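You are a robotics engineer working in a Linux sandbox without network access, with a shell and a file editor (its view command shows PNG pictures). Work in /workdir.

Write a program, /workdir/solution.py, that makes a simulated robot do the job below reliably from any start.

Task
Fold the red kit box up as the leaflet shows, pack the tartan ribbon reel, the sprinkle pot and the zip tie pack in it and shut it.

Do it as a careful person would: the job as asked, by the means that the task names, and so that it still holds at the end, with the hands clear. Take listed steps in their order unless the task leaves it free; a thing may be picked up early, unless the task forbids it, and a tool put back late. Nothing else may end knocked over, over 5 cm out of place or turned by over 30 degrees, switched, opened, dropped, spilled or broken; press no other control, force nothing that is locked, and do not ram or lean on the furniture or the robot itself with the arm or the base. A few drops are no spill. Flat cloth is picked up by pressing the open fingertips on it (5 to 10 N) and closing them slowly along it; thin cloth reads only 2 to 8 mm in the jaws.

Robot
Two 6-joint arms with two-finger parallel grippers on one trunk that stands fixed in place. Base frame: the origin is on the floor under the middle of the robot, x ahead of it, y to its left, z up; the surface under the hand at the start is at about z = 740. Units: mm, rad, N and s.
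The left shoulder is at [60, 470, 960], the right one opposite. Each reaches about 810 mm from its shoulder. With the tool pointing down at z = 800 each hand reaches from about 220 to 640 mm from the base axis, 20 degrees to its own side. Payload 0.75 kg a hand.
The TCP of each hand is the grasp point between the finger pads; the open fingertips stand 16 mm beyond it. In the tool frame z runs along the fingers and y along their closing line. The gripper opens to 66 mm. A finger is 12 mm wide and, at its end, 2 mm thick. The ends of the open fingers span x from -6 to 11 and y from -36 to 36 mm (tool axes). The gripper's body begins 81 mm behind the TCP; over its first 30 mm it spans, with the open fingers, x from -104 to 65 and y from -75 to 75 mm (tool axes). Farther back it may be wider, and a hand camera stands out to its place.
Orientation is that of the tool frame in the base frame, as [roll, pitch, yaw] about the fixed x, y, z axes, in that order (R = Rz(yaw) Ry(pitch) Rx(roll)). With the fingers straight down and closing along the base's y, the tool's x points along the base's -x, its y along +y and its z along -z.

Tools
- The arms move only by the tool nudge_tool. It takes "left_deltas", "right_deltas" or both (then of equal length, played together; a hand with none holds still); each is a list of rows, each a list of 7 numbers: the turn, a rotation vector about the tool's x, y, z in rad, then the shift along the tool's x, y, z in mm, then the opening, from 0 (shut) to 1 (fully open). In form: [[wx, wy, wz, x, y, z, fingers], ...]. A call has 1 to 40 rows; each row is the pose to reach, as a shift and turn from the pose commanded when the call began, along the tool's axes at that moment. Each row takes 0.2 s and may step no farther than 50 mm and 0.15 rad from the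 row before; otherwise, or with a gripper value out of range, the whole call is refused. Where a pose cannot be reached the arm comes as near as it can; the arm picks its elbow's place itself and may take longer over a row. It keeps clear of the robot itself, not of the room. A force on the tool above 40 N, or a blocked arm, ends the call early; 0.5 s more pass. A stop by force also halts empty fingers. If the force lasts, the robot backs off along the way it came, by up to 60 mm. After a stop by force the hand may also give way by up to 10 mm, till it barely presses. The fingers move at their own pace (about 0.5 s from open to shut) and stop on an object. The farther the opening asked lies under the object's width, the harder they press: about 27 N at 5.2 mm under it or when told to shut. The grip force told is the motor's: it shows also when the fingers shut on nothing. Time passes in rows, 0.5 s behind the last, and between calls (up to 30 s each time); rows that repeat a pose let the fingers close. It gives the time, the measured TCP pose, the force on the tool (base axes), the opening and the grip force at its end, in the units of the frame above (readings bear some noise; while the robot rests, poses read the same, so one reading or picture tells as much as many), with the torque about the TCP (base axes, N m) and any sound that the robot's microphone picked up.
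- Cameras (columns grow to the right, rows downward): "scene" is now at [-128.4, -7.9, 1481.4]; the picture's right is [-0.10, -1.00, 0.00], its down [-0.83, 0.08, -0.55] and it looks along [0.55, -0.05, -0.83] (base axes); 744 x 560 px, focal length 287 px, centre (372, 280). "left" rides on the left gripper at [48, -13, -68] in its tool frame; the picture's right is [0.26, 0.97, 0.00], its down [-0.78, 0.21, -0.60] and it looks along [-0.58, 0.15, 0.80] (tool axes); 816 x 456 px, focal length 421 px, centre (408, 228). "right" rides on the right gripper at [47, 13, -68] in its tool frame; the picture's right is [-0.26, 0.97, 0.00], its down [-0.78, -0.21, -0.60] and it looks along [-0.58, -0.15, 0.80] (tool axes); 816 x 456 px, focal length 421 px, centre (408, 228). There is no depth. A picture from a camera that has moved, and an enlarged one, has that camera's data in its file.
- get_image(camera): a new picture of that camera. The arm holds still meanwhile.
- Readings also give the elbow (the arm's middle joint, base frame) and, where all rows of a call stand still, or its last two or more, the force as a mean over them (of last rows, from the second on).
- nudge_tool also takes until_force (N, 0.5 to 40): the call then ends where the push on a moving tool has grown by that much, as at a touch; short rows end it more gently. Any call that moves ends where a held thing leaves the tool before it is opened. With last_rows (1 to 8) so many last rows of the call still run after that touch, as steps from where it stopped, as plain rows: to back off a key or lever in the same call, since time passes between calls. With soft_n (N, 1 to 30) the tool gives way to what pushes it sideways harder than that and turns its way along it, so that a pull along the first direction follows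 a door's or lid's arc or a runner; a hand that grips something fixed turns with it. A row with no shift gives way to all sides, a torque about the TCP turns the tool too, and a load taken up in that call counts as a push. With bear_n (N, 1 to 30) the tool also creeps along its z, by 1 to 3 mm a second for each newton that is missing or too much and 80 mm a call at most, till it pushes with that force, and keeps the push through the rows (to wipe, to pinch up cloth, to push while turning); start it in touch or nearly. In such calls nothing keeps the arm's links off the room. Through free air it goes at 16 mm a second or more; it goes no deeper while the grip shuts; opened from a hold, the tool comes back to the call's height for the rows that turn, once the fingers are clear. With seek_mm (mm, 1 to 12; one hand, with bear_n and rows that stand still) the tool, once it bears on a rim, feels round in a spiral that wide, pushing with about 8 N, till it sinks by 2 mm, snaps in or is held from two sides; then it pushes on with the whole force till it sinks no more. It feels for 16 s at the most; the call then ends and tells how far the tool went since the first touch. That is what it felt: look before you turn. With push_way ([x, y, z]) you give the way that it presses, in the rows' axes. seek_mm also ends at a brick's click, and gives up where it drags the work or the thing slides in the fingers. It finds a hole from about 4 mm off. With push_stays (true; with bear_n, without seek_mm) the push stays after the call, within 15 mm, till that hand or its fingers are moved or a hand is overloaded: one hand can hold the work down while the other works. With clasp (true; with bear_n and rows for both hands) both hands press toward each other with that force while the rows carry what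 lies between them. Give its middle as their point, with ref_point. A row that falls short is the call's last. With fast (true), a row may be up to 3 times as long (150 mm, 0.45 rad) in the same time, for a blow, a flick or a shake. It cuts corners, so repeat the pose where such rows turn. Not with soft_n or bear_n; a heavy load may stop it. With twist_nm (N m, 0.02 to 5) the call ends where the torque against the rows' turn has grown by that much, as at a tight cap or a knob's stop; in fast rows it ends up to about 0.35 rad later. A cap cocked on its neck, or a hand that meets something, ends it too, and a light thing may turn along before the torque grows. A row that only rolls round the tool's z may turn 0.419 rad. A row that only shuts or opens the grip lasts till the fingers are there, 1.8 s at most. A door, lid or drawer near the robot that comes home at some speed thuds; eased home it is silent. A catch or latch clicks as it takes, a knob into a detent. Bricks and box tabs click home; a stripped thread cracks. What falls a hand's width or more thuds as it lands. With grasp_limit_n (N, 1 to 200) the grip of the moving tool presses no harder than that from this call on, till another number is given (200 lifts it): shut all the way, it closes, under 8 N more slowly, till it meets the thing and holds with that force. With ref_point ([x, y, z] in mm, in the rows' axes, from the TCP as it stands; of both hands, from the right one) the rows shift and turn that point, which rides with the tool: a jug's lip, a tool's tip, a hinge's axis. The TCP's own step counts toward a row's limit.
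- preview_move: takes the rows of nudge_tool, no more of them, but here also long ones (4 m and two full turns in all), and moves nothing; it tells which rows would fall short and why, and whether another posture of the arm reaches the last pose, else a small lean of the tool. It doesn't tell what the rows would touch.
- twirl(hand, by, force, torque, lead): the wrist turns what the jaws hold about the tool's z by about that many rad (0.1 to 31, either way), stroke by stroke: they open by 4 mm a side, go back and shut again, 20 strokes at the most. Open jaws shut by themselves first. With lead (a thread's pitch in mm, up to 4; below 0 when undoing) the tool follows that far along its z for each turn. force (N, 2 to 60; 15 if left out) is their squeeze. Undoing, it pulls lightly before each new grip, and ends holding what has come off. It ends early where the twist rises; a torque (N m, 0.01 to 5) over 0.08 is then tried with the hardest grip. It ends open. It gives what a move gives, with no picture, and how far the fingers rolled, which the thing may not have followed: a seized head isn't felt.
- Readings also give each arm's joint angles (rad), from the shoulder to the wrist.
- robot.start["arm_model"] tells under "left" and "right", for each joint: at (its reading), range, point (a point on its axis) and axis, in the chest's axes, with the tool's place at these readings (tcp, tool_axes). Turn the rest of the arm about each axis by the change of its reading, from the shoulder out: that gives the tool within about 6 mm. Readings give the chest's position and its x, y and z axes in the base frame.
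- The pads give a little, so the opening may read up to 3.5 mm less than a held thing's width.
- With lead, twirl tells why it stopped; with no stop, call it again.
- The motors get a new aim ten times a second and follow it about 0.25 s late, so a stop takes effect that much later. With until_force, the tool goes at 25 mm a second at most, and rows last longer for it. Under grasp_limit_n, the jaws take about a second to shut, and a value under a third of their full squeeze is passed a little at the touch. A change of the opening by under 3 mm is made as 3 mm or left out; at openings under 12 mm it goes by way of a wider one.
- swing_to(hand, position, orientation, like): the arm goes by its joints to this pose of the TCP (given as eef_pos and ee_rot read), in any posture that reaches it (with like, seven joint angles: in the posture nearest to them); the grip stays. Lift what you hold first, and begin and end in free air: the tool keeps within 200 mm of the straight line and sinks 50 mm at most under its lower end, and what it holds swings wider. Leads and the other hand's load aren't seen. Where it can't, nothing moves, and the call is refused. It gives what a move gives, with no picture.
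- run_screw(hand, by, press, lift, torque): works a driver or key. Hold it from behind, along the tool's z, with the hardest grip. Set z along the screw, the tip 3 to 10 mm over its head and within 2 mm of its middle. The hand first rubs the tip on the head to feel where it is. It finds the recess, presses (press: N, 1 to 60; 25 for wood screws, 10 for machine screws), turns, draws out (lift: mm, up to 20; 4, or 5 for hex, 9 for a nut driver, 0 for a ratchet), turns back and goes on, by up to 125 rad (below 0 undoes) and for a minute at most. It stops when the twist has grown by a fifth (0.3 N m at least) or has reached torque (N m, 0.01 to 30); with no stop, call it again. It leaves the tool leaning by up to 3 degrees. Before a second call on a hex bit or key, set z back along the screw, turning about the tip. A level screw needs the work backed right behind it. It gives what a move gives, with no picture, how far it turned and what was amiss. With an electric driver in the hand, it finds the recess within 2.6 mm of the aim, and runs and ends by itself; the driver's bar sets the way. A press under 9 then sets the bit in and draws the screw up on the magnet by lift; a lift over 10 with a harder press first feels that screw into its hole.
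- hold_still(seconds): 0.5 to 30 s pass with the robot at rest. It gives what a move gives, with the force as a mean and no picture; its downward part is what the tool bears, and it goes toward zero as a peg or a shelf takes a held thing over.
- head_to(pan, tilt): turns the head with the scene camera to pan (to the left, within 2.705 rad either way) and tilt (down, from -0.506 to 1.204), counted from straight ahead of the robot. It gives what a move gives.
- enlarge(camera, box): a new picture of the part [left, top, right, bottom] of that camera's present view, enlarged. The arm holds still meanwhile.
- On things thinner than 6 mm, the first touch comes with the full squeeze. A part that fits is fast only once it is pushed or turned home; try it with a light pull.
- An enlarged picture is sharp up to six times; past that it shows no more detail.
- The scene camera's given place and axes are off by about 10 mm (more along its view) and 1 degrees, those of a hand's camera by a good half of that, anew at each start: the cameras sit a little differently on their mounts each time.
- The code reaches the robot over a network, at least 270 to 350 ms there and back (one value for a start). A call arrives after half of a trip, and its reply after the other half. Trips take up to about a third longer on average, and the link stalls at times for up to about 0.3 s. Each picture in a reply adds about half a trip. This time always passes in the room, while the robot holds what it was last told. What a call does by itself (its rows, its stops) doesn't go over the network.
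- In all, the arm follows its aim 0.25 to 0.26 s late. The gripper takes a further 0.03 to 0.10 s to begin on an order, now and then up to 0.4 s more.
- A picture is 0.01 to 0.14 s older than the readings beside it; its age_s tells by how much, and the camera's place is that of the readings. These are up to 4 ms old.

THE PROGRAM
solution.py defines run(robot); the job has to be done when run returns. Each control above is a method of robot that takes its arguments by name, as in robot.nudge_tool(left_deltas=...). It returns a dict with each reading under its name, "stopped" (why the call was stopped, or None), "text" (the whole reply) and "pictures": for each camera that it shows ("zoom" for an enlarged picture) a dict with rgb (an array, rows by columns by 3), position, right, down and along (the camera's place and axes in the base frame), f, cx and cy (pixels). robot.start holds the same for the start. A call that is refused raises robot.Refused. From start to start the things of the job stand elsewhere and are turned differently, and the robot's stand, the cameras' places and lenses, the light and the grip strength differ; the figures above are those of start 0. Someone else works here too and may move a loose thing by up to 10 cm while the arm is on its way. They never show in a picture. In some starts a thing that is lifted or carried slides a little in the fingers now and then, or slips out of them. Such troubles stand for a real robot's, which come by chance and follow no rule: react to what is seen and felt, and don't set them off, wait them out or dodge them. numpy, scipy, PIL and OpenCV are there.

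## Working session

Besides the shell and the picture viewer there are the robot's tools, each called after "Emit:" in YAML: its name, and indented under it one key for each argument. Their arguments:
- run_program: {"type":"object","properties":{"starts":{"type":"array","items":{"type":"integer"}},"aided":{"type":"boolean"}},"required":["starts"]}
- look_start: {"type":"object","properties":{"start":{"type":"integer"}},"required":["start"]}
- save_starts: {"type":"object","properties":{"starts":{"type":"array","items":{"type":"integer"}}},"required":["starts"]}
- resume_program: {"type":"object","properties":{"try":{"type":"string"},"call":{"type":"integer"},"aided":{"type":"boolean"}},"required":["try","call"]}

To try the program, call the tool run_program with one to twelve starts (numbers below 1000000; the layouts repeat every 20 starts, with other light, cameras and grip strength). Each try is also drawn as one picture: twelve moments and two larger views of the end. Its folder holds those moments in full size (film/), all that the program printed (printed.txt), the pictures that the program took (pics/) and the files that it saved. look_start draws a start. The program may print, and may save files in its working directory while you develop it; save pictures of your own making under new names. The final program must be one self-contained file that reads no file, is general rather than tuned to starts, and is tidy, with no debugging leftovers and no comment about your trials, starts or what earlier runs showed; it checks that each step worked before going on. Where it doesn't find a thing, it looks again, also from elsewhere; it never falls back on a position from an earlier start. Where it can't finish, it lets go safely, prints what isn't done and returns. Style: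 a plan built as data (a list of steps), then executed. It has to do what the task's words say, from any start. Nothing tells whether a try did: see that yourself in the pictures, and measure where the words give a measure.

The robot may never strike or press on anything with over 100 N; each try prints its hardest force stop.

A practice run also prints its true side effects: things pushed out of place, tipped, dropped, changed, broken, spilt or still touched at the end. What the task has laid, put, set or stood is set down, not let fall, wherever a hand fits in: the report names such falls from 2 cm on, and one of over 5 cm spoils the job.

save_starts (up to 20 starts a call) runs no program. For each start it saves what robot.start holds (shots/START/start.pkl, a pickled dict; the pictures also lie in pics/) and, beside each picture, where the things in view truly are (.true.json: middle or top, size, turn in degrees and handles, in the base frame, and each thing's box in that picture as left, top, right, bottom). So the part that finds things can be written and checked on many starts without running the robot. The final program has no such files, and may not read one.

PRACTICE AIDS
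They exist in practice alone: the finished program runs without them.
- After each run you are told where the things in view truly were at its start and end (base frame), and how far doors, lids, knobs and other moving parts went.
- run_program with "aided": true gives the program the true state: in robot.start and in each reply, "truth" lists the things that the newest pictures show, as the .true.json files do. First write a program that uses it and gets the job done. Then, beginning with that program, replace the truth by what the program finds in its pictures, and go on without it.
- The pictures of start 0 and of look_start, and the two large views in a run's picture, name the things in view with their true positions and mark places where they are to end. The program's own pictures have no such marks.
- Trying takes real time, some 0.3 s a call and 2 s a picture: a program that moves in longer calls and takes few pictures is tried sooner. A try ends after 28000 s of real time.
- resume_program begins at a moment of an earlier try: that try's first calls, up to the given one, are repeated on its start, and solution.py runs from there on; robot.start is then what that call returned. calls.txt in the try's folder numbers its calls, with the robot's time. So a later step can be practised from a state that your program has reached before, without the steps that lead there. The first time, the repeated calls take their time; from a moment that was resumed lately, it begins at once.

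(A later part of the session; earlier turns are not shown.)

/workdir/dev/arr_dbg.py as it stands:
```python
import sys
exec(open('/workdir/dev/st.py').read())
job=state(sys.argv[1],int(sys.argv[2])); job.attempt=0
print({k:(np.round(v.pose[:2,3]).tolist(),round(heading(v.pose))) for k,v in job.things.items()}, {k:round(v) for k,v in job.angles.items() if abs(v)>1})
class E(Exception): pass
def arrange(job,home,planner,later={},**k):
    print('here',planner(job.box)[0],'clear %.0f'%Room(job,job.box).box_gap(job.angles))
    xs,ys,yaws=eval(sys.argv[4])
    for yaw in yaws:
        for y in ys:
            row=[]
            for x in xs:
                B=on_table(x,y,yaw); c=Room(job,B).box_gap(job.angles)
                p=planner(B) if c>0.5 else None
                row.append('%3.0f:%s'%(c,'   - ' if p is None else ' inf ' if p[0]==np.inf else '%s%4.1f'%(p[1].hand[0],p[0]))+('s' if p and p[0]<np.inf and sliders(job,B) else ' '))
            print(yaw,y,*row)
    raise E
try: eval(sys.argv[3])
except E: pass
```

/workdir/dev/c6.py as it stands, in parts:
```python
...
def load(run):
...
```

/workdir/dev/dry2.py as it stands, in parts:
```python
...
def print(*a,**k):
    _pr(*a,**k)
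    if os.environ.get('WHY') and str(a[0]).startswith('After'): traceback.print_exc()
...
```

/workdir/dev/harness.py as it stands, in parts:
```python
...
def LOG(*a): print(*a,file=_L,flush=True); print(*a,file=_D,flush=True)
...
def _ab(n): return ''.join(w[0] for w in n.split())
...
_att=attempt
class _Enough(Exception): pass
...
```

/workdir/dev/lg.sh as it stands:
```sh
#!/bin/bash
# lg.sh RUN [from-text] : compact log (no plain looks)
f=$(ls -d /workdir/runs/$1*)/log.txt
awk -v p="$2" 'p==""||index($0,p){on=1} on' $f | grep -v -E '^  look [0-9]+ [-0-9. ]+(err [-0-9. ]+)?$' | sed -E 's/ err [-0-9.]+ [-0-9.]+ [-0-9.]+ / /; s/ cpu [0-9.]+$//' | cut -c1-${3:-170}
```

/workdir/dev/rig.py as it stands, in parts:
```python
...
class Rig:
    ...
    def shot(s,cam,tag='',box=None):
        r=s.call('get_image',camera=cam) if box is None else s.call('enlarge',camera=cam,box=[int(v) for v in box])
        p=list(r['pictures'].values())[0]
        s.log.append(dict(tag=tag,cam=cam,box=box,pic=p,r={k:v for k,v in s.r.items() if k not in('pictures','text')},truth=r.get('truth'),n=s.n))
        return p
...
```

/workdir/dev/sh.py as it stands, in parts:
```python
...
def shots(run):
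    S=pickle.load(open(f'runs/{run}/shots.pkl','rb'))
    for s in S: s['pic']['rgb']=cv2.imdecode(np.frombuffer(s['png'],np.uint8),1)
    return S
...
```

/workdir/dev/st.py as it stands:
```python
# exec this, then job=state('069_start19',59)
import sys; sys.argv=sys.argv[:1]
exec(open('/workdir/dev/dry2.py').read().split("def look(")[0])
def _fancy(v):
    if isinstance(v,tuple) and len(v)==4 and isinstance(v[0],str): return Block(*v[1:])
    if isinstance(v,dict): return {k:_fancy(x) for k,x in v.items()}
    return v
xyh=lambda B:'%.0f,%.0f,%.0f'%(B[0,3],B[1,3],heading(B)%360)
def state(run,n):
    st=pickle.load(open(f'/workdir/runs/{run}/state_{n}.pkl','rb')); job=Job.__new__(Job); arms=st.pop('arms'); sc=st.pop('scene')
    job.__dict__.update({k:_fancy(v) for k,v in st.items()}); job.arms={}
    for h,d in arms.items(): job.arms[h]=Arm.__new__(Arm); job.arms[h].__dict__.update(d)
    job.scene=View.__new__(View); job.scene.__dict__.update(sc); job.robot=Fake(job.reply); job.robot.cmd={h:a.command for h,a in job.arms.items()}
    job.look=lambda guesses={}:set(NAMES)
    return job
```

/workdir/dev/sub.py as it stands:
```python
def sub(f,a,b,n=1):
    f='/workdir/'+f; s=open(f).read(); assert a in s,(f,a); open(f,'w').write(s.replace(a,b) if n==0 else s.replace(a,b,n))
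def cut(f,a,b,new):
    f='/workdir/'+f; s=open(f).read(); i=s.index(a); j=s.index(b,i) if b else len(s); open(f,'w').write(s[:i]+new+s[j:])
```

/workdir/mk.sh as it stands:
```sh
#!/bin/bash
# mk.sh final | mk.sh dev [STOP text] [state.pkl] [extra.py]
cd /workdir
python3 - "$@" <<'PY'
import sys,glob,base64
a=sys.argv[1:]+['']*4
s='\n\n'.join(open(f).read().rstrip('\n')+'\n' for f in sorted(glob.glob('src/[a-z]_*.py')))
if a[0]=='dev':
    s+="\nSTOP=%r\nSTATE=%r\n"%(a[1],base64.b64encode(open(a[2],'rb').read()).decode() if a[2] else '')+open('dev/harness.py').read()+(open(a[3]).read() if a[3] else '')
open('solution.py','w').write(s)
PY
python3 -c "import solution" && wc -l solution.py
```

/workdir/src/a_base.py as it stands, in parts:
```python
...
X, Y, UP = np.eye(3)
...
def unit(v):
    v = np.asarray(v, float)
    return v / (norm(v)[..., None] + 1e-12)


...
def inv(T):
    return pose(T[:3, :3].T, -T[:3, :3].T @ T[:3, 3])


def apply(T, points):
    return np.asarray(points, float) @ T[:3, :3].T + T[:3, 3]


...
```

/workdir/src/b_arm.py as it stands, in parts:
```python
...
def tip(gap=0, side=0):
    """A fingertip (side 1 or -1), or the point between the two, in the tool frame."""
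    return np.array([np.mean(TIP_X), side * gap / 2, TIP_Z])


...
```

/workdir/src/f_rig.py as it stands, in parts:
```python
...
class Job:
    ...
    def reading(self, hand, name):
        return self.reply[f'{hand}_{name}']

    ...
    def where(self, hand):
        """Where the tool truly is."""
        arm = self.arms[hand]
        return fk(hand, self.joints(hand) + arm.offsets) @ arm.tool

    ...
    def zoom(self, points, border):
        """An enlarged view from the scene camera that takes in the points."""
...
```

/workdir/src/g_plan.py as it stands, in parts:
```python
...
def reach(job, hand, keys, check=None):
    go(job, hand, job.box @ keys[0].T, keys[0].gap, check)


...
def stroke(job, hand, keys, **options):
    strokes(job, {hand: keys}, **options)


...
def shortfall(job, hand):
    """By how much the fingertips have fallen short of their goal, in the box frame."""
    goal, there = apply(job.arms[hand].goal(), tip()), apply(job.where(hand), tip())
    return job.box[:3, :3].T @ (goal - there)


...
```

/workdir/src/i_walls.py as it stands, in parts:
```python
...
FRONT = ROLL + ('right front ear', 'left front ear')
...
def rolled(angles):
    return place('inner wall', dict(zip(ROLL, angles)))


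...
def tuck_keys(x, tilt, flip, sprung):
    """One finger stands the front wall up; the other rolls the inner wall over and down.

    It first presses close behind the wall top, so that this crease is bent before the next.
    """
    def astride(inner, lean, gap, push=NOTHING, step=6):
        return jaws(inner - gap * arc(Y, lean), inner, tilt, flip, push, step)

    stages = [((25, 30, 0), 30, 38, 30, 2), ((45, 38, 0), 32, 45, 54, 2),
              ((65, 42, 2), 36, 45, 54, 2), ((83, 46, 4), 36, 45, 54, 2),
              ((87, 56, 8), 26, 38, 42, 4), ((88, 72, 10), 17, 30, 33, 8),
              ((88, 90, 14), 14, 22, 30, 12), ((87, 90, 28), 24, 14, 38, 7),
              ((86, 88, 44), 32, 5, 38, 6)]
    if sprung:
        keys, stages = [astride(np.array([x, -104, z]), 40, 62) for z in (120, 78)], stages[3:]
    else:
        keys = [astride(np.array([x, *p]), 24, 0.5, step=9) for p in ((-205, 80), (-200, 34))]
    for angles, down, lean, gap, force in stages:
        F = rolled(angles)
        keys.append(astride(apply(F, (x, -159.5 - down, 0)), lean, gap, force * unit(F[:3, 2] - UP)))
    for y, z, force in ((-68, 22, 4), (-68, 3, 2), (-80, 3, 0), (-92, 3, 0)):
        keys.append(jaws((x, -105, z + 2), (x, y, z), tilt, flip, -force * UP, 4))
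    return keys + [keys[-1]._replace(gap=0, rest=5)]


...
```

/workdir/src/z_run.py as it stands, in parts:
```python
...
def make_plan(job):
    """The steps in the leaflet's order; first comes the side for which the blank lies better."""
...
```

```bash
cd /workdir && dev/lg.sh 077_start79 "RIGHT SIDE" 170 | cut -c1-150 | awk '!/^  look/ || /=/' | grep -v "^   #\|spot" | sed -n 1,200p | cut -c1-130
```

```text
FOLD THE RIGHT SIDE try 0 call 59 t 107
  slide 59 437 -287 178.8 -> 398 -234 178.8 ['r(0,30)']
  plan 70 r 1.1 (-80,-35,0,1) l 2.5 (-15,-120)
  look 90 416 -239 179.1 rs=93/93 rfe=-31/-31 rbe=-31/-31
FOLD THE LEFT SIDE try 0 call 90 t 200
  slide 90 416 -239 179.1 -> 370 -234 179.1 ['r(0,30)']
  plan 100 r 1.1 (-80,-35,0,1) l 1.1 (15,-120)
  look 120 361 -236 181.1 ls=98/97 lfe=-45/-45 lbe=-45/-45
FOLD THE LEFT BACK EAR try 0 call 120 t 281
  slide 120 361 -236 181.1 -> 400 -234 181.1 ['r(0,30)']
  plan 130 r 3.6 None l 3.4 (0,-130)
  look 139 400 -234 179.5 ls=92/91 lbe=89/89
FOLD THE LEFT FRONT EAR try 0 call 139 t 330
  slide 139 400 -234 179.5 -> 355 -234 170.0 ['l(55,-180)', 'r(-55,230)']
  plan 152 r 1.6 None l 3.8 (50,-130)
  look 161 362 -234 172.0 ls=92/92 lfe=87/85
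FOLD THE RIGHT BACK EAR try 0 call 161 t 388
  slide 161 362 -234 172.0 -> 385 -234 180.0 ['l(55,-180)', 'r(-55,230)']
  plan 173 r 2.1 None l 3.2 (0,-130)
  look 183 385 -234 179.4 rs=90/90 rbe=86/85
FOLD THE RIGHT FRONT EAR try 0 call 183 t 442
  slide 183 385 -234 179.4 -> 370 -234 170.0 ['l(55,-180)', 'r(-55,230)']
  slide 196 375 -234 171.4 -> 370 -234 171.4 ['r(0,30)']
  plan 204 l 5.7 None r 0.5 (0,55)
  look 214 372 -235 171.6 rs=89/89 rfe=86/85
RAISE THE FRONT WALL try 0 call 214 t 517
  slide 214 372 -235 171.6 -> 345 -234 180.0 ['l(55,-180)', 'r(-55,230)']
  plan 223 l 11.7 0 r 0.7 (0,65)
  look 243 357 -233 176.3 fw=35/36 wt=11/9
TUCK THE INNER WALL IN try 0 call 243 t 602
  slide 243 357 -233 176.3 -> 315 -126 176.3 ['r(0,30)']
  plan 253 l 4.0 20 r 1.7 (0,65)
  !! 261 Trying to tuck the inner wall in: a move ended early (stopped in row 15 (left hand): the force on the tool passed its lim
  look 268 317 -127 179.6 fw=71/48 wt?11/52 iw?0/10
TUCK THE INNER WALL IN try 1 call 268 t 661
  plan 268 l 3.9 20 r 1.7 (0,65)
  look 282 319 -129 179.0 wt=82/76
  look 289 318 -128 179.1 fw=88/90 wt?82/89 iw?98/90
LIFT THE LID OFF THE TABLE try 0 call 289 t 720
  slide 289 318 -128 179.1 -> 380 -126 179.1 ['r(0,30)']
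  look 292 318 -129 179.2 wt=82/89 iw?98/90
  look 296 375 -124 176.5 wt=82/89 iw?98/90
  look 298 380 -125 176.4 wt=82/89 iw?98/90
  plan 299 r 0.6 30 l 3.4 (30,-40)
  look 309 379 -125 176.6 wt?82/89 iw?98/90 bw=-1/0 l=4/3
RAISE THE BACK WALL try 0 call 309 t 768
  plan 309 r 0.2 None l 3.4 (30,-40)
  look 318 379 -124 176.8 wt?82/89 iw?98/90 bw=32/35 l=17/31
FOLD THE RIGHT WING try 0 call 318 t 803
  plan 318 r 0.1 None l 3.3 (30,-40)
  look 322 379 -126 177.2 wt?82/89 iw?98/90 l=17/31
  look 328 379 -126 177.3 wt?82/89 iw?98/90 l=8/6 f?0/-19 rw?0/90
  look 330 379 -126 177.2 wt?82/89 iw?98/90 l=8/6 f=-24/-19 rw=90/90
FOLD THE LEFT WING try 0 call 330 t 853
  plan 330 r 0.9 None l 3.3 (30,-40)
  look 334 379 -126 177.3 wt?82/89 iw?98/90 f=-24/-19
  look 340 379 -126 177.2 wt?82/89 iw?98/90 l=-5/-9 f=-22/-19 lw=90/89
FOLD THE FLAP try 0 call 340 t 901
  plan 340 r 0.1 None l 3.3 (30,-40)
  look 348 379 -127 177.1 wt?82/89 iw?98/90 l=-2/-1 f=53/51
PACK THE TARTAN RIBBON REEL try 0 call 348 t 929
  slide 348 379 -127 177.1 -> 320 -118 180.0 ['l(55,-30)', 'r(0,65)']
  plan 359 l 2.1 None l 1.3 (-32,24)
  look 367 321 -118 179.7 wt=82/89 iw?98/90
  look 371 322 -120 179.6 wt=82/89 iw?98/90
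PACK THE SPRINKLE POT try 0 call 372 t 998
  plan 372 l 1.1 None l 1.5 (-28,-40)
  look 377 322 -120 179.6 wt=82/89 iw?98/90
PACK THE SPRINKLE POT try 1 call 378 t 1009
  plan 378 l 1.1 None l 1.5 (-28,-40)
  look 389 322 -120 179.6 wt=82/89 iw?98/90
PACK THE ZIP TIE PACK try 0 call 390 t 1042
  plan 390 l 2.2 None l 2.8 (41,0)
  look 399 322 -120 179.5 wt=82/89 iw?98/90
  look 403 322 -120 179.7 wt=82/89 iw?98/90
SHUT THE LID try 0 call 404 t 1077
  plan 404 r 1.8 None l 0.5 -90
  look 406 322 -120 179.6 wt=82/89 iw?98/90
  look 409 322 -120 179.6 wt=82/89 iw?98/90
  !! 412 Trying to shut the lid: a move ended early (stopped in row 19 (right hand): the force on the tool passed its limit at 40 
  look 419 324 -104 178.8 wt=82/90 iw?98/89 bw=41/41 l=18/17
SHUT THE LID try 1 call 419 t 1123
  plan 419 r 1.9 None l 0.5 -90
  !! 427 Trying to shut the lid: a move ended early (stopped in row 11 (right hand): the force on the tool passed its limit at 43 
  look 434 325 -89 177.8 wt=82/90 iw?98/89 bw=38/38 l=17/17
SHUT THE LID try 2 call 434 t 1168
  plan 434 r 2.0 None l 0.4 -90
  !! 442 Trying to shut the lid: a move ended early (stopped in row 11 (right hand): the force on the tool passed its limit at 40 
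  look 449 337 -78 178.1 wt=82/91 iw?98/88 bw=41/41 l=19/18 lw=90/85
SHUT THE LID try 3 call 449 t 1213
  plan 449 r 1.7 None l 0.4 -90
  look 451 337 -77 178.1 wt?82/91 iw?98/88 lw=90/85
  look 454 337 -78 178.1 wt?82/91 iw?98/88 lw=90/85
  !! 457 Trying to shut the lid: a move ended early (stopped in row 11 (right hand): the force on the tool passed its limit at 40 
  look 464 342 -62 176.6 wt=82/91 iw?98/88 bw=38/38 l=18/18 lw=90/83
SHUT THE LID try 4 call 464 t 1258
  plan 464 r 1.8 None l 0.3 -90
  look 466 342 -62 176.6 wt?82/91 iw?98/88 lw=90/83
  look 469 342 -62 176.6 wt?82/91 iw?98/88 lw=90/83
  !! 472 Trying to shut the lid: a move ended early (stopped in row 13 (right hand): the force on the tool passed its limit at 40 
  look 479 348 -46 174.5 wt=82/91 iw?98/88 bw=38/74 l=19/18 lw?90/80
  !! 479 NOT DONE shut the lid
END 481 t 1309
```

```bash
cd /workdir && sed -i 's/^import sys$/import sys; ARG=list(sys.argv)/; s/sys.argv\[/ARG[/g' dev/arr_dbg.py && python3 dev/arr_dbg.py 077_start68 129 "fold_ear(job,'right','front')" "((325,340,355,370,385,400),(-222,-234,-246),(160,170,180))"; grep -n "SHUT THE LID try 0" -A16 runs/077_start79/detail.txt | cut -c1-220;  grep -n "SHUT THE LID try 0" -A12 runs/077_start78/detail.txt | cut -c1-220; grep -n "SPRINKLE POT try 0" -A9 runs/077_start79/detail.txt | cut -c1-220
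```

```text
{'platform': ([0.0, 0.0], 0), 0: ([0.0, 0.0], 0), 'leaflet': ([560.0, -293.0], 6), 'tray': ([419.0, 86.0], 10)} {'right side': 91, 'right front ear': -33, 'right back ear': 87, 'left side': 98, 'left front ear': -46, 'left back ear': -45}
here inf clear 1
160 -222   0:   -     0:   -     0:   -     0:   -    -7:   -   -20:   -  
160 -234   0:   -     1: inf     4: inf     6: inf    -6:   -   -19:   -  
160 -246  10: inf    13: inf    16: inf     9: inf    -5:   -   -18:   -  
170 -222   0:   -     0:   -     0:   -     0:   -     0:   -    -7:   -  
170 -234   0:   -     0:   -     1: inf     4:l 6.5s   6: inf    -6:   -  
170 -246  12: inf    10: inf    13: inf    16: inf     8: inf    -5:   -  
180 -222   0:   -     0:   -     0:   -     0:   -     0:   -     1: inf  
180 -234  10: inf     6: inf     6: inf     8: inf    11: inf    11: inf  
180 -246  13: inf    18: inf    18: inf    20: inf    22: inf    12: inf  
443:SHUT THE LID try 0 call 404 t 1077
444-  plan 404 r 1.8 None l 0.5 -90 cpu 0.1
445-405 nudg t1084 | l17 at 0 -95 77 short -0 1 -1 push 0 0 0 F 5 -7 3 gap 40 grip 0.0
446-  look 406 322 -120 179.6 err -1.6 -0.7 0.0 wt=82/89 iw?98/90
447-407 nudg t1085 | l1 at -0 -94 77 short 0 -0 -1 push 0 0 0 F 5 -7 2 gap 40 grip 0.0
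448-408 nudg t1088 | l7 at 2 -95 56 short -2 0 2 push 0 0 -15 F -5 6 15 gap 40 grip 0.2
449-  look 409 322 -120 179.6 err -1.6 -0.9 0.0 wt=82/89 iw?98/90
450-410 nudg t1093 | l0 at 2 -95 56 short -2 0 2 push 0 0 -15 F -3 4 16 gap 40 grip 0.6 | r19 at 3 311 84 short -3 0 1 push 0 0 0 F -1 2 4 gap 0 grip 25.9
451-411 nudg t1102 | l0 at 2 -95 56 short -2 1 2 push 0 0 -15 F -1 2 17 gap 40 grip 0.1 | r40 at 1 81 158 short -1 -35 -83 push -0 -1 -3 F -2 3 4 gap 0 grip 25.9
452-   # 412 ['stopped in row 19 (right hand): the force on the tool passed its limit at 40 N (the readings are from after the stop); the commanded pose is now the measured one']
453-412 nudg t1106 | l0 at -1 -98 57 short 1 3 1 push 0 0 -15 F 0 -1 1 gap 40 grip 0.0 | r24 at -7 59 99 short 7 -13 -24 push -0 -1 -3 F -2 -0 1 gap 0 grip 0.5
454-  !! 412 Trying to shut the lid: a move ended early (stopped in row 19 (right hand): the force on the tool passed its limit at 40 N (the readings are from after the stop); the commanded pose is now the measured one).
455-413 nudg t1109 | l11 at -10 -120 121 short 9 -7 -30 push 0 0 0 F -5 8 -5 gap 66 grip 0.1
456-414 nudg t1112 | r9 at -5 88 138 short -1 0 -4 push 0 0 0 F -7 -4 -6 gap 66 grip 0.0
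457-415 nudg t1116 | l18 at 2 -600 247 short -4 0 -3 push 0 0 0 F -9 1 1 gap 66 grip 0.0
458-416 swin t1117 | l0 at 3 -602 248 short -6 2 -4 push 0 0 0 F 7 0 -5 gap 66 grip 0.1
459-417 nudg t1122 | r18 at -10 439 249 short 1 1 -4 push 0 0 0 F -2 -0 -6 gap 66 grip 0.1
415:SHUT THE LID try 0 call 379 t 1100
416-  plan 379 r 1.5 None l 0.7 -90 cpu 0.1
417-380 nudg t1106 | l16 at 0 -96 76 short -0 1 0 push 0 0 0 F 5 -7 3 gap 40 grip 0.0
418-  look 381 341 -72 181.4 err 6.4 2.1 0.5 wt=82/90 iw?98/89
419-382 nudg t1108 | l1 at -0 -95 76 short 0 0 1 push 0 0 0 F 4 -6 3 gap 40 grip 0.1
420-383 nudg t1110 | l7 at 0 -95 58 short -0 -0 -0 push 0 0 -15 F -0 3 17 gap 40 grip 0.0
421-  look 384 341 -72 181.5 err 6.6 1.7 0.6 wt=82/90 iw?98/89
422-385 nudg t1115 | l0 at 0 -95 58 short -0 -0 -0 push 0 0 -15 F -4 4 18 gap 40 grip 0.1 | r17 at 1 297 115 short -1 -0 1 push 0 0 0 F -1 1 3 gap 0 grip 20.4
423-386 nudg t1124 | l0 at 0 -95 58 short -0 0 -0 push 0 0 -15 F -3 3 18 gap 40 grip 0.0 | r40 at 1 79 126 short -1 -33 -51 push -0 -1 -3 F -1 1 4 gap 0 grip 20.1
424-387 nudg t1129 | l0 at 0 -96 58 short -0 1 -1 push 0 0 -15 F -3 2 17 gap 40 grip 0.1 | r20 at 0 46 77 short -0 -0 -2 push -0 -1 -3 F 10 11 13 gap 0 grip 19.9
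425-  look 388 341 -70 181.7 err 6.2 3.4 0.9 wt?82/90 iw?98/89 l=68/67 lbe?84/90
426-389 nudg t1134 | l14 at 1 -125 77 short -1 -0 1 push 0 0 0 F 5 -7 3 gap 40 grip 0.1 | r0 at -0 47 74 short 0 1 1 push -0 -1 -3 F 5 5 5 gap 0 grip 20.0
427-390 nudg t1137 | l13 at 2 -88 57 short -2 0 1 push 0 6 0 F 5 -12 -0 gap 40 grip 0.9 | r13 at -1 46 75 short 1 -0 0 push 0 -2 -8 F 6 9 13 gap 0 grip 20.2
405:PACK THE SPRINKLE POT try 0 call 372 t 998
406-  plan 372 l 1.1 None l 1.5 (-28,-40) cpu 0.1
407-373 nudg t1003 | l15 at -87 -208 60 short 1 0 0 push 0 0 0 F 5 -7 3 gap 66 grip 0.1
408-374 hold t1004
409-  spot 375 sprink 434 93 0.0 merit 0.56 err -0.2 -0.7 yaw 0 tilt 0
410-376 nudg t1009 | l16 at -2 -598 244 short 0 -1 0 push 0 0 0 F -10 1 1 gap 66 grip 0.1
411-  look 377 322 -120 179.6 err -1.4 -0.6 0.0 wt=82/89 iw?98/90
412-  spot 378 sprink 431 92 0.0 merit 1.00 err -3.4 -1.9 yaw 0 tilt 0
413-PACK THE SPRINKLE POT try 1 call 378 t 1009
414-  plan 378 l 1.1 None l 1.5 (-28,-40) cpu 0.2
```

```bash
cd /workdir && cat > dev/shot.py <<'EOF'
import sys,pickle,cv2,numpy as np
run=sys.argv[1]; ns=[int(a) for a in sys.argv[2:]]
S=pickle.load(open(f'/workdir/runs/{run}/shots.pkl','rb')); ims=[]
for n in ns:
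    s=min(S,key=lambda s:abs(s['n']-n)); im=cv2.imdecode(np.frombuffer(s['png'],np.uint8),1)[:,:,::-1].copy()
    im=cv2.resize(im,(640,int(640*im.shape[0]/im.shape[1]))); im=cv2.copyMakeBorder(im,0,482-im.shape[0],0,0,0) if im.shape[0]<482 else im[:482]
    cv2.putText(im,str(s['n']),(5,20),0,.7,(0,255,255),2); ims.append(im)
if len(ims)%2 and len(ims)>1: ims.append(0*ims[0])
cv2.imwrite('/tmp/shot.png',ims[0] if len(ims)==1 else np.vstack([np.hstack(ims[i:i+2]) for i in range(0,len(ims),2)]))
EOF
python3 dev/shot.py 077_start79 409 479; python3 - <<'EOF'
import pickle
for run,ns in (('077_start79',(409,419,479)),('077_start78',(380,385))):
    S=pickle.load(open(f'/workdir/runs/{run}/shots.pkl','rb'))
    for n in ns:
        s=min(S,key=lambda s:abs(s['n']-n)); print(run,s['n'],{t['name'][12:]:round(t['now'],1) for t in s['truth'] if 'now' in t})
EOF
```

```text
077_start79 409 {'wall top': 88.8, 'front wall': 89.4, 'inner wall': 90.3, 'right front ear': 89.6, 'left front ear': 89.6, 'right side': 90.3, 'left side': 91.5, 'lid flap': 50.6, 'left back ear': 89.1, 'right back ear': 85.3}
077_start79 419 {'lid flap': 50.5, 'lid': 17.4, 'left lid wing': 88.0, 'right lid wing': 89.5, 'back wall': 41.1, 'left back ear': 89.3, 'right back ear': 86.6}
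077_start79 479 {'lid flap': 50.5, 'lid': 17.8, 'left lid wing': 79.6, 'right lid wing': 89.4}
077_start78 379 {'lid flap': 50.2, 'lid': 10.8, 'right lid wing': 89.9, 'left lid wing': 89.2, 'back wall': 26.6}
077_start78 384 {'wall top': 90.2, 'front wall': 89.4, 'inner wall': 89.0, 'left front ear': 89.6, 'right front ear': 89.6, 'left side': 89.5, 'right side': 91.1, 'lid flap': 50.2, 'right back ear': 86.8, 'left back ear': 83.5, 'back wall': 26.6}
```

View /tmp/shot.png

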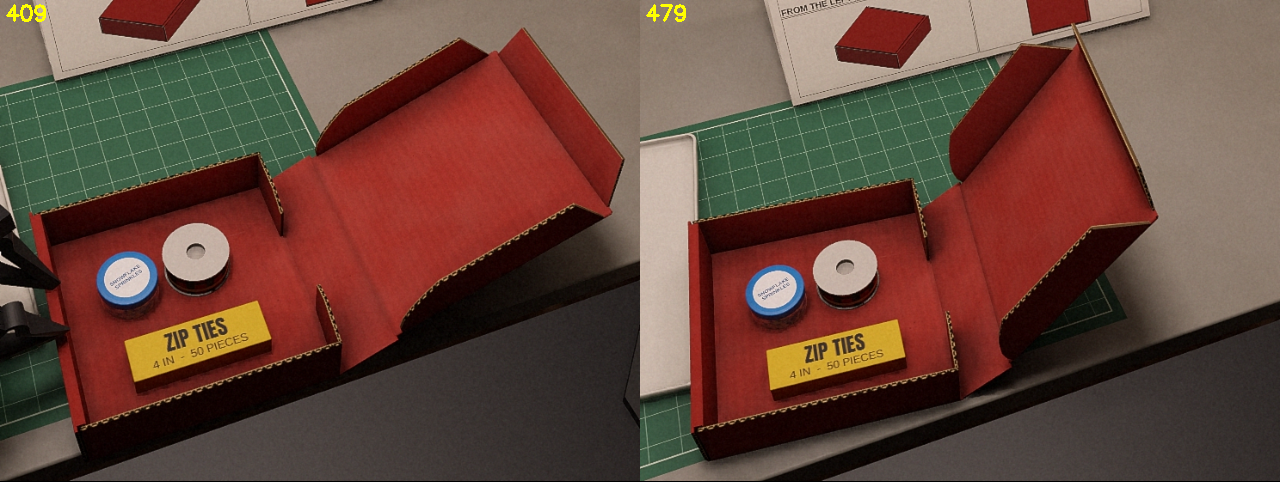

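```bash
cd /workdir && grep -h -A0 "rw=\|lw=" runs/07[47]_start*/log.txt | grep -o "[rl]w=[0-9/]*" | sort | uniq -c | sort -k2 | tr '\n' ' '; echo; grep -c "WING try 1" runs/07[47]_start*/log.txt | grep -v ":0"; for r in runs/07[47]_start*; do awk -v r=$r '/SHUT THE LID try 0/{f=1} f&&/ l=/{print r, prev; exit} f{prev=$0}' $r/detail.txt | sed 's/.*\(07._start[0-9]*\).*| r/\1 r/' | cut -c1-100; done; grep -n "TUCK THE INNER WALL IN try 1" -A22 runs/077_start68/detail.txt | grep -v look | tail -8 | cut -c1-220; grep -n "TUCK THE INNER WALL IN try 2" -A12 runs/077_start68/detail.txt | grep -v look | tail -5 | cut -c1-220; grep -B3 -A1 "force on the tool" runs/077_start78/detail.txt | cut -c1-220;  grep -m1 -B2 -A1 "force on the tool" runs/077_start79/detail.txt | cut -c1-220
```

```text
      1 lw=89/89       3 lw=90/83       3 lw=90/85       4 lw=90/89      10 lw=90/90       1 rw=90/89       2 rw=90/90       4 rw=91/89       8 rw=91/90 
074_start41 r20 at -0 48 80 short 0 -2 -4 push -0 -1 -3 F 10 16 19 gap 0 grip 23.3
074_start42 r20 at -1 48 80 short 1 -2 -5 push 0 -1 -3 F 14 20 21 gap 0 grip 20.8
074_start43 r23 at -0 47 77 short 0 -1 -2 push 0 -1 -3 F 12 13 13 gap 0 grip 22.6
074_start44 r24 at -0 47 77 short 0 -1 -2 push 0 -1 -3 F 12 12 15 gap 0 grip 26.3
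074_start46 r21 at 0 46 77 short -0 -0 -1 push 0 -1 -3 F 10 9 10 gap 0 grip 20.2
074_start52 r20 at -0 48 82 short 0 -2 -6 push -0 -1 -3 F 15 18 23 gap 0 grip 18.8
077_start67 r20 at 0 48 81 short -0 -2 -6 push 0 -1 -3 F 16 21 22 gap 0 grip 26.0
077_start70 r20 at 0 47 81 short -0 -1 -6 push -0 -1 -3 F 15 19 20 gap 0 grip 26.1
077_start71 r21 at 1 46 77 short -1 -0 -2 push 0 -1 -3 F 9 11 13 gap 0 grip 25.9
077_start73 r24 at -1 47 81 short 1 -1 -6 push -0 -1 -3 F 14 19 22 gap 0 grip 25.9
077_start75 r24 at -0 47 77 short 0 -1 -2 push -0 -1 -3 F 8 10 13 gap 0 grip 25.9
077_start76 r20 at 0 47 77 short -0 -1 -2 push 0 -1 -3 F 13 16 17 gap 0 grip 26.1
077_start77 r24 at -0 46 77 short 0 -0 -2 push -0 -1 -3 F 8 11 14 gap 0 grip 26.2
077_start78 r20 at 0 46 77 short -0 -0 -2 push -0 -1 -3 F 10 11 13 gap 0 grip 19.9
077_start79 r0 at -9 442 249 short 0 -2 -5 push 0 0 0 F -3 2 -0 gap 66 grip 0.1
273-256 nudg t706 | r2 at 18 61 23 short 1 0 -0 push 0 0 0 F -3 -2 3 gap 60 grip 0.1
274-257 nudg t708 | r7 at 19 62 3 short -0 -2 1 push 0 0 -15 F -3 -1 24 gap 60 grip 0.1
276-259 nudg t713 | l15 at 20 -205 78 short -0 0 2 push 0 0 0 F 4 -9 3 gap 0 grip 24.4 | r0 at 19 62 3 short -0 -2 1 push 0 0 -15 F -4 -2 21 gap 60 grip 0.1
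277-260 nudg t722 | l40 at 19 -93 59 short 1 -5 -55 push 0 0 0 F 3 -8 8 gap 40 grip 1.6 | r0 at 19 62 3 short -0 -2 1 push 0 0 -15 F -3 0 20 gap 60 grip 0.0
278-   # 261 ['stopped in row 21 (left hand): the force on the tool passed its limit at 40 N (the readings are from after the stop); the commanded pose is now the measured one']
279-261 nudg t727 | l33 at 17 -85 41 short 3 -13 -37 push 0 0 0 F -4 15 5 gap 39 grip 5.7 | r0 at 19 62 3 short -0 -2 1 push 0 0 -15 F 1 2 9 gap 60 grip 0.1
280-  !! 261 Trying to tuck the inner wall in: a move ended early (stopped in row 21 (left hand): the force on the tool passed its limit at 40 N (the readings are from after the stop); the commanded pose is now the measu
281-262 nudg t730 | l9 at 16 -79 101 short 1 -4 -15 push 0 0 0 F 1 -1 -5 gap 66 grip 0.1 | r0 at 19 62 3 short -0 -2 1 push 0 0 -15 F -1 -1 4 gap 59 grip 0.1
296-275 nudg t772 | l40 at 21 -96 51 short -1 -2 -47 push 0 0 0 F 3 -10 5 gap 39 grip 0.0 | r0 at 20 61 3 short -2 -0 1 push 0 0 -15 F -1 -1 19 gap 60 grip 0.0
297-   # 276 ['stopped in row 18 (left hand): the force on the tool passed its limit at 40 N (the readings are from after the stop); the commanded pose is now the measured one']
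298-276 nudg t776 | l33 at 19 -90 47 short 1 -9 -43 push 0 0 0 F -4 12 5 gap 38 grip 0.7 | r0 at 19 62 3 short -1 -1 1 push 0 0 -15 F 1 1 7 gap 60 grip 0.1
299-  !! 276 Trying to tuck the inner wall in: a move ended early (stopped in row 18 (left hand): the force on the tool passed its limit at 40 N (the readings are from after the stop); the commanded pose is now the measu
300-277 nudg t779 | l9 at 19 -89 104 short -0 -2 -12 push 0 0 0 F 0 -1 -6 gap 66 grip 0.0 | r0 at 19 61 3 short -1 -1 1 push 0 0 -15 F -1 1 5 gap 60 grip 0.2
233 nudg t642 | l10 at 21 -98 6 short -1 -0 -2 push 0 0 0 F 5 -10 6 gap 12 grip 7.2 | r0 at 18 63 3 short 1 -3 1 push 0 0 -15 F -1 1 21 gap 60 grip 0.6
234 nudg t644 | l10 at 21 -98 6 short -1 -0 -2 push 0 0 0 F 5 -9 4 gap 12 grip 3.8 | r0 at 18 63 3 short 1 -3 1 push 0 0 -15 F -0 2 21 gap 60 grip 0.5
235 nudg t647 | l10 at 21 -98 6 short -1 -1 -2 push 0 0 0 F 4 -7 4 gap 12 grip 3.1 | r0 at 18 63 3 short 1 -3 1 push 0 0 -15 F -0 0 22 gap 60 grip 0.6
   # 236 ['stopped in row 1 (right hand): the force on the tool passed its limit at 40 N (the readings are from after the stop); the commanded pose is now the measured one']
236 nudg t648 | l5 at 17 -102 10 short 3 3 -6 push 0 0 0 F 3 -9 3 gap 59 grip 0.1 | r0 at 18 63 3 short 1 -3 1 push 0 0 -15 F 3 1 6 gap 60 grip 0.0
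  !! 236 Trying to tuck the inner wall in: a move ended early (stopped in row 1 (right hand): the force on the tool passed its limit at 40 N (the readings are from after the stop); the commanded pose is now the measured 
237 nudg t651 | l9 at 27 -89 65 short -0 -6 -12 push 0 0 0 F 1 -2 -5 gap 66 grip 0.0 | r0 at 18 63 3 short 1 -3 1 push 0 0 -15 F 1 1 1 gap 60 grip 0.1
259 nudg t633 | l15 at 20 -204 80 short -0 -1 -1 push 0 0 0 F 4 -7 2 gap 0 grip 25.0 | r0 at -3 65 4 short -0 -4 0 push 0 0 -15 F 0 1 20 gap 60 grip 0.0
260 nudg t642 | l40 at 19 -98 45 short 1 -1 -41 push 0 0 0 F 2 -6 8 gap 33 grip 2.7 | r0 at -3 65 4 short -0 -4 0 push 0 0 -15 F 0 1 22 gap 60 grip 0.1
   # 261 ['stopped in row 15 (left hand): the force on the tool passed its limit at 40 N (the readings are from after the stop); the commanded pose is now the measured one']
261 nudg t645 | l27 at 17 -86 36 short 3 -12 -32 push 0 0 0 F 3 -3 0 gap 40 grip 1.8 | r0 at -3 65 4 short -0 -4 -0 push 0 0 -15 F 1 -0 2 gap 60 grip 0.1
```

```bash
cd /workdir && cat > dev/x_tuckdbg.py <<'EOF'

def _show(job,tag):
    job.zoom(apply(job.box,[(-110,-160,0),(110,-160,60),(-110,-40,60),(110,-40,0)]),4); A=_TR['A']
    LOG('  T',_N[0],tag,' '.join('%s=%.1f'%(_ab(n),A[n]) for n in (*FRONT,'left side','right side')),'tip',apply(inv(job.box)@job.where('left'),tip()).round(0),'short',shortfall(job,'left').round(0),'F',(job.box[:3,:3].T@job.reading('left','wrist_force')).round(0),'gap',job.reading('left','opening'),'grip',job.reading('left','grasp_force'))
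def roll_down(job, keys):
    reach(job,'left',keys); LOG('tool z',keys[5].T[:3,2].round(2).tolist(),job.arms['left'].q.round(2).tolist()); _show(job,'start')
    for i,k in enumerate(keys[1:-3]):
        try: stroke(job,'left',[k])
        except Stuck: _show(job,'stop'); break
        if i>2: _show(job,i)
    raise _Enough()
_ex=execute
def EXTRA(job):
    job.attempt=1; _att(job,[s for s in make_plan(job) if 'tuck' in s.text][0])
EOF
./mk.sh dev "" runs/077_start68/state_244.pkl dev/x_tuckdbg.py
```

```text
2310 solution.py
```

Emit:
resume_program:
  try: "077_start68"
  call: 244
  aided: true

```text
start 68: the program ran to its end; ended at 742 s after 37 calls; force stops 0; side effects: kit box is still touched; kit box inner is still touched; picture: runs/078_start68/film.png
truly, at the start (base frame, mm): red kit box middle [328.0, -245.0, 741.0], turned -177.0 degrees; tartan ribbon reel middle [508.0, 108.0, 756.0], turned 100.0 degrees; red kit box inside top [328.0, -247.0, 743.0], turned -177.0 degrees; sprinkle pot middle [424.0, 93.0, 757.0], turned 100.0 degrees; zip tie pack middle [340.0, 78.0, 754.0], turned 100.0 degrees; red kit box left side middle [450.0, -238.0, 741.0], turned to 0.0 degrees (shut 90.0, open 0.0); red kit box left back ear middle [456.0, -365.0, 741.0], turned to 0.0 degrees (shut 90.0, open 0.0); red kit box back wall middle [335.0, -372.0, 741.0], turned to -0.0 degrees (shut 90.0, open 0.0); leaflet middle [652.0, -277.0, 873.0], turned -84.0 degrees; red kit box left front ear middle [442.0, -111.0, 741.0], turned to -0.0 degrees (shut 90.0, open 0.0); trims tray middle [419.0, 92.0, 746.0], turned 100.0 degrees; red kit box front wall middle [321.0, -118.0, 741.0], turned to -0.0 degrees (shut 90.0, open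 0.0); red kit box right side middle [206.0, -252.0, 741.0], turned to 0.0 degrees (shut 90.0, open 0.0); red kit box wall top middle [319.0, -89.0, 741.0], turned to -0.0 degrees (shut 90.0, open 0.0); red kit box left lid wing middle [453.0, -491.0, 741.0], turned to 0.0 degrees (shut 90.0, open 0.0); red kit box right back ear middle [213.0, -378.0, 741.0], turned to 0.0 degrees (shut 90.0, open 0.0)
truly, at the end (base frame, mm): red kit box middle [302.0, -125.0, 741.0], turned -174.0 degrees; tartan ribbon reel middle [509.0, 128.0, 756.0], turned 86.0 degrees; red kit box inside top [302.0, -126.0, 743.0], turned -174.0 degrees; sprinkle pot middle [424.0, 132.0, 757.0], turned 87.0 degrees; zip tie pack middle [339.0, 135.0, 754.0], turned 87.0 degrees; red kit box inner wall middle [293.0, -43.0, 771.0], turned to 50.9 degrees (shut 90.0, open 0.0); red kit box front wall middle [291.0, -23.0, 767.0], turned to 88.5 degrees (shut 90.0, open 0.0); red kit box wall top middle [292.0, -26.0, 792.0], turned to 97.3 degrees (shut 90.0, open 0.0); red kit box right back ear middle [245.0, -232.0, 767.0], turned to 85.5 degrees (shut 90.0, open 0.0); red kit box back wall middle [315.0, -251.0, 741.0], turned to 0.0 degrees (shut 90.0, open 0.0); red kit box left front ear middle [358.0, -20.0, 766.0], turned to 89.6 degrees (shut 90.0, open 0.0); red kit box left back ear middle [379.0, -218.0, 766.0], turned to 85.4 degrees (shut 90.0, open 0.0); red kit box right side middle [206.0, -135.0, 767.0], turned to 90.9 degrees (shut 90.0, open 0.0); red kit box left side middle [397.0, -115.0, 767.0], turned to 91.5 degrees (shut 90.0, open 0.0); red kit box lid middle [328.0, -373.0, 741.0], turned to -0.0 degrees (shut 90.0, open 0.0); red kit box right lid wing middle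 [217.0, -388.0, 742.0], turned to 0.0 degrees (shut 90.0, open 0.0)
truly, parts that move: red kit box left side turns from 90 (shut) to 0 (open) degrees: 0 at the start, 0 to 162.7 on the way, 91.5 at the end; red kit box left back ear turns from 90 (shut) to 0 (open) degrees: 0 at the start, -78.8 to 136.6 on the way, 85.4 at the end; red kit box back wall turns from 90 (shut) to 0 (open) degrees: -0 at the start, -0.1 to -0 on the way, 0 at the end; red kit box left front ear turns from 90 (shut) to 0 (open) degrees: -0 at the start, -78.8 to 132.2 on the way, 89.6 at the end; red kit box front wall turns from 90 (shut) to 0 (open) degrees: -0 at the start, -0 to 90.5 on the way, 88.5 at the end; red kit box right side turns from 90 (shut) to 0 (open) degrees: 0 at the start, 0 to 156.5 on the way, 90.9 at the end; red kit box wall top turns from 90 (shut) to 0 (open) degrees: -0 at the start, -0.1 to 97.3 on the way, 97.3 at the end; red kit box left lid wing turns from 90 (shut) to 0 (open) degrees: 0 at the start, 0 to 0.1 on the way, 0.1 at the end
```

```bash
cd /workdir && grep "  T \|tool z\|!!" runs/078_start68/log.txt | cut -c1-200; python3 - <<'EOF'
import re
ns=[int(l.split()[1]) for l in open('/workdir/runs/078_start68/log.txt') if l.startswith('  T ')]
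import os; os.system('python3 /workdir/dev/shot.py 078_start68 %d %d %d %d'%(ns[2],ns[4],ns[-3],ns[-1]))
EOF
```

```text
tool z [0.0, 0.71, -0.71] [1.0, 0.31, 2.04, 0.42, 0.47, 0.76]
  T 260 start fw=32.4 wt=7.3 iw=1.1 rfe=89.3 lfe=84.0 ls=88.5 rs=90.8 tip [  21. -205.   78.] short [-1. -0.  2.] F [ 3. -8.  2.] gap 0.0 grip 25.6
  T 265 3 fw=78.6 wt=10.0 iw=2.5 rfe=89.3 lfe=88.5 ls=87.9 rs=90.8 tip [  21. -132.   66.] short [-1.  2.  4.] F [  3. -11.   4.] gap 54.3 grip 0.0
  T 267 4 fw=90.5 wt=22.6 iw=10.8 rfe=90.1 lfe=90.1 ls=87.9 rs=90.8 tip [  19. -104.   61.] short [1. 5. 4.] F [  3. -14.   6.] gap 54.0 grip 0.0
  T 269 5 fw=90.5 wt=41.1 iw=11.7 rfe=90.1 lfe=90.1 ls=87.9 rs=90.8 tip [ 19. -95.  59.] short [ 1.  2. -2.] F [  4. -11.   8.] gap 42.0 grip 1.1
  T 271 6 fw=83.7 wt=81.2 iw=10.4 rfe=89.7 lfe=89.0 ls=87.9 rs=90.8 tip [ 19. -96.  48.] short [1. 1. 2.] F [ 2. -8.  8.] gap 33.9 grip 1.8
  T 273 7 fw=80.2 wt=93.9 iw=10.6 rfe=89.7 lfe=89.2 ls=90.0 rs=90.8 tip [ 19. -99.  46.] short [ 1.  2. -0.] F [  2. -12.  16.] gap 31.4 grip 1.6
  T 275 8 fw=85.6 wt=93.5 iw=14.6 rfe=91.6 lfe=96.9 ls=91.6 rs=90.9 tip [ 19. -95.  43.] short [ 1.  2. -4.] F [  4. -16.  15.] gap 38.1 grip 0.1
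  T 277 9 fw=86.0 wt=92.9 iw=17.3 rfe=89.7 lfe=96.5 ls=91.6 rs=90.9 tip [ 18. -90.  44.] short [  2.  -1. -11.] F [  4. -17.  18.] gap 37.8 grip 0.0
  T 279 10 fw=86.5 wt=87.7 iw=35.9 rfe=89.7 lfe=93.7 ls=91.6 rs=90.9 tip [ 17. -85.  39.] short [  3.  -1. -16.] F [  6. -23.  20.] gap 38.1 grip 7.6
  T 281 11 fw=88.5 wt=97.3 iw=51.0 rfe=89.6 lfe=89.6 ls=91.5 rs=90.9 tip [ 20. -85.   4.] short [-0. -1. -0.] F [-1.  1.  4.] gap 36.4 grip 1.3
```

View /tmp/shot.png

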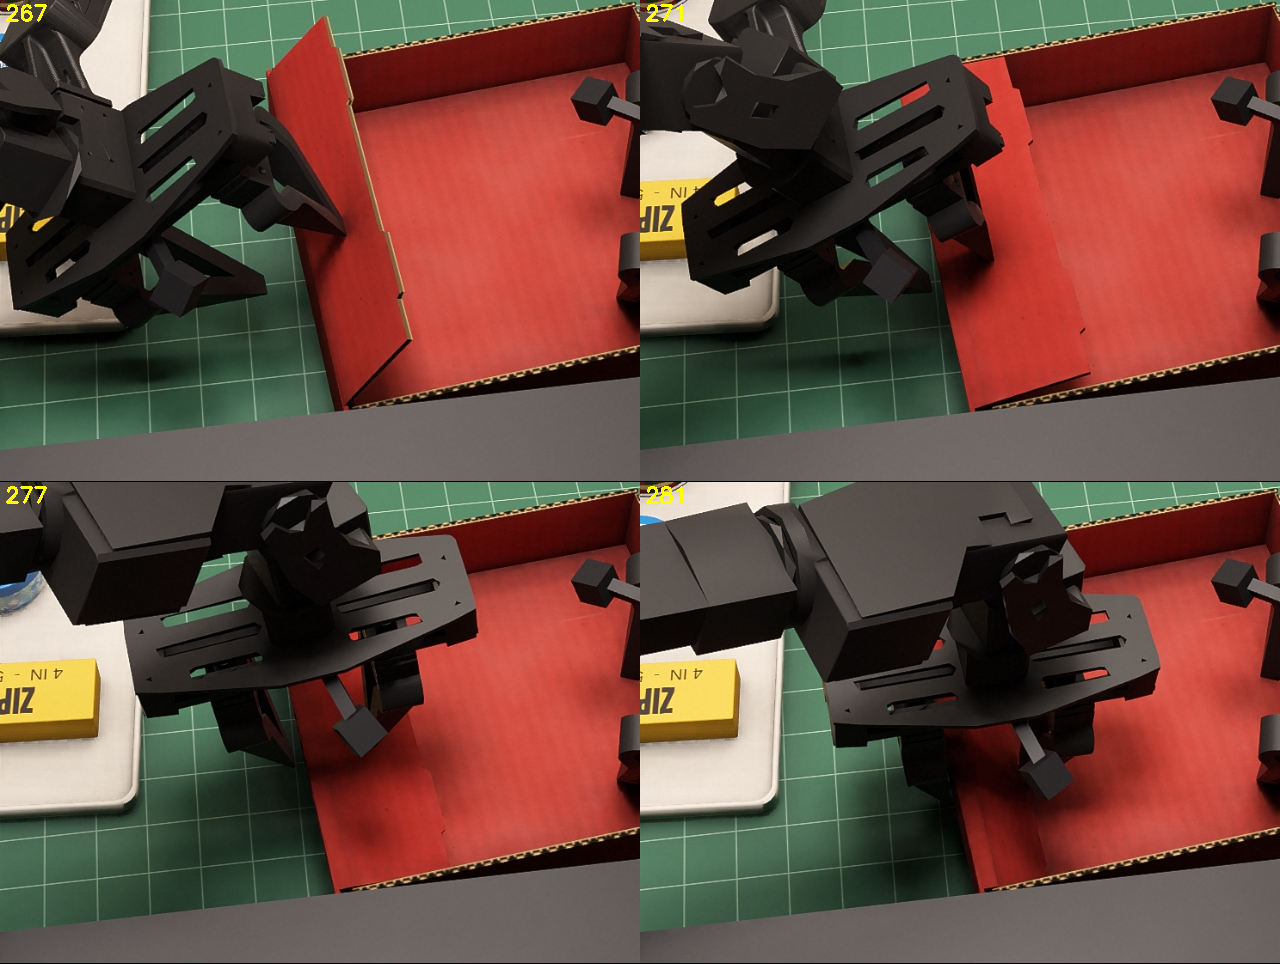

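```bash
cd /workdir
python3 - <<'EOF'
exec(open('dev/sub.py').read())
cut('src/i_walls.py',"    stages = [((25, 30, 0), 30, 38, 30, 2)","    for y, z, force in ((-68, 22, 4)",'''    stages = [((25, 30, 0), 30, 38, 30, 2), ((45, 38, 0), 32, 45, 54, 2),
              ((65, 42, 2), 36, 45, 54, 2), ((83, 46, 4), 36, 45, 54, 2),
              ((89, 56, 8), 26, 38, 38, 4), ((89, 72, 10), 17, 30, 29, 8),
              ((89, 90, 14), 14, 22, 24, 12), ((89, 90, 28), 24, 14, 31, 7),
              ((89, 88, 44), 32, 5, 34, 6)]
    if sprung:
        keys, stages = [astride(np.array([x, -104, z]), 40, 62) for z in (120, 78)], stages[3:]
    else:
        keys = [astride(np.array([x, *p]), 24, 0.5, step=9) for p in ((-205, 80), (-200, 34))]
    for angles, down, lean, gap, force in stages:
        F = rolled(angles)
        push = force * unit(F[:3, 2] - UP) + 3 * Y * (force > 4)
        keys.append(astride(apply(F, (x, -159.5 - down, 0)), lean, gap, push))
''')
EOF
python3 - <<'EOF'
exec(open('/workdir/dev/ld.py').read())
for k in tuck_keys(20,0,1,False)[4:]:
    print([apply(k.T,tip(k.gap,s))[1:].round(1).tolist() for s in (-1,1)],round(k.gap),k.push.round(1))
EOF
./mk.sh dev "" runs/077_start68/state_244.pkl dev/x_tuckdbg.py
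```

```text
[[-149.1, 50.6], [-110.9, 88.8]] 54 [ 0.   1.2 -1.6]
[[-118.3, 46.6], [-80.1, 84.7]] 54 [ 0.   0.8 -1.8]
[[-104.4, 46.1], [-74.5, 69.5]] 38 [ 0.   0.9 -3.9]
[[-104.6, 44.3], [-79.5, 58.8]] 29 [ 0.   3.6 -8. ]
[[-104.0, 41.8], [-81.7, 50.8]] 24 [  0.    1.6 -11.9]
[[-103.7, 35.5], [-73.6, 43.0]] 31 [ 0.   1.4 -6.8]
[[-104.4, 29.9], [-70.6, 32.9]] 34 [ 0.   0.9 -5.6]
[[-105.0, 24.0], [-68.0, 22.0]] 37 [-0. -0. -4.]
[[-105.0, 5.0], [-68.0, 3.0]] 37 [-0. -0. -2.]
[[-105.0, 5.0], [-80.0, 3.0]] 25 [0. 0. 0.]
[[-105.0, 5.0], [-92.0, 3.0]] 13 [0. 0. 0.]
[[-98.5, 4.0], [-98.5, 4.0]] 0 [0. 0. 0.]
2311 solution.py
```

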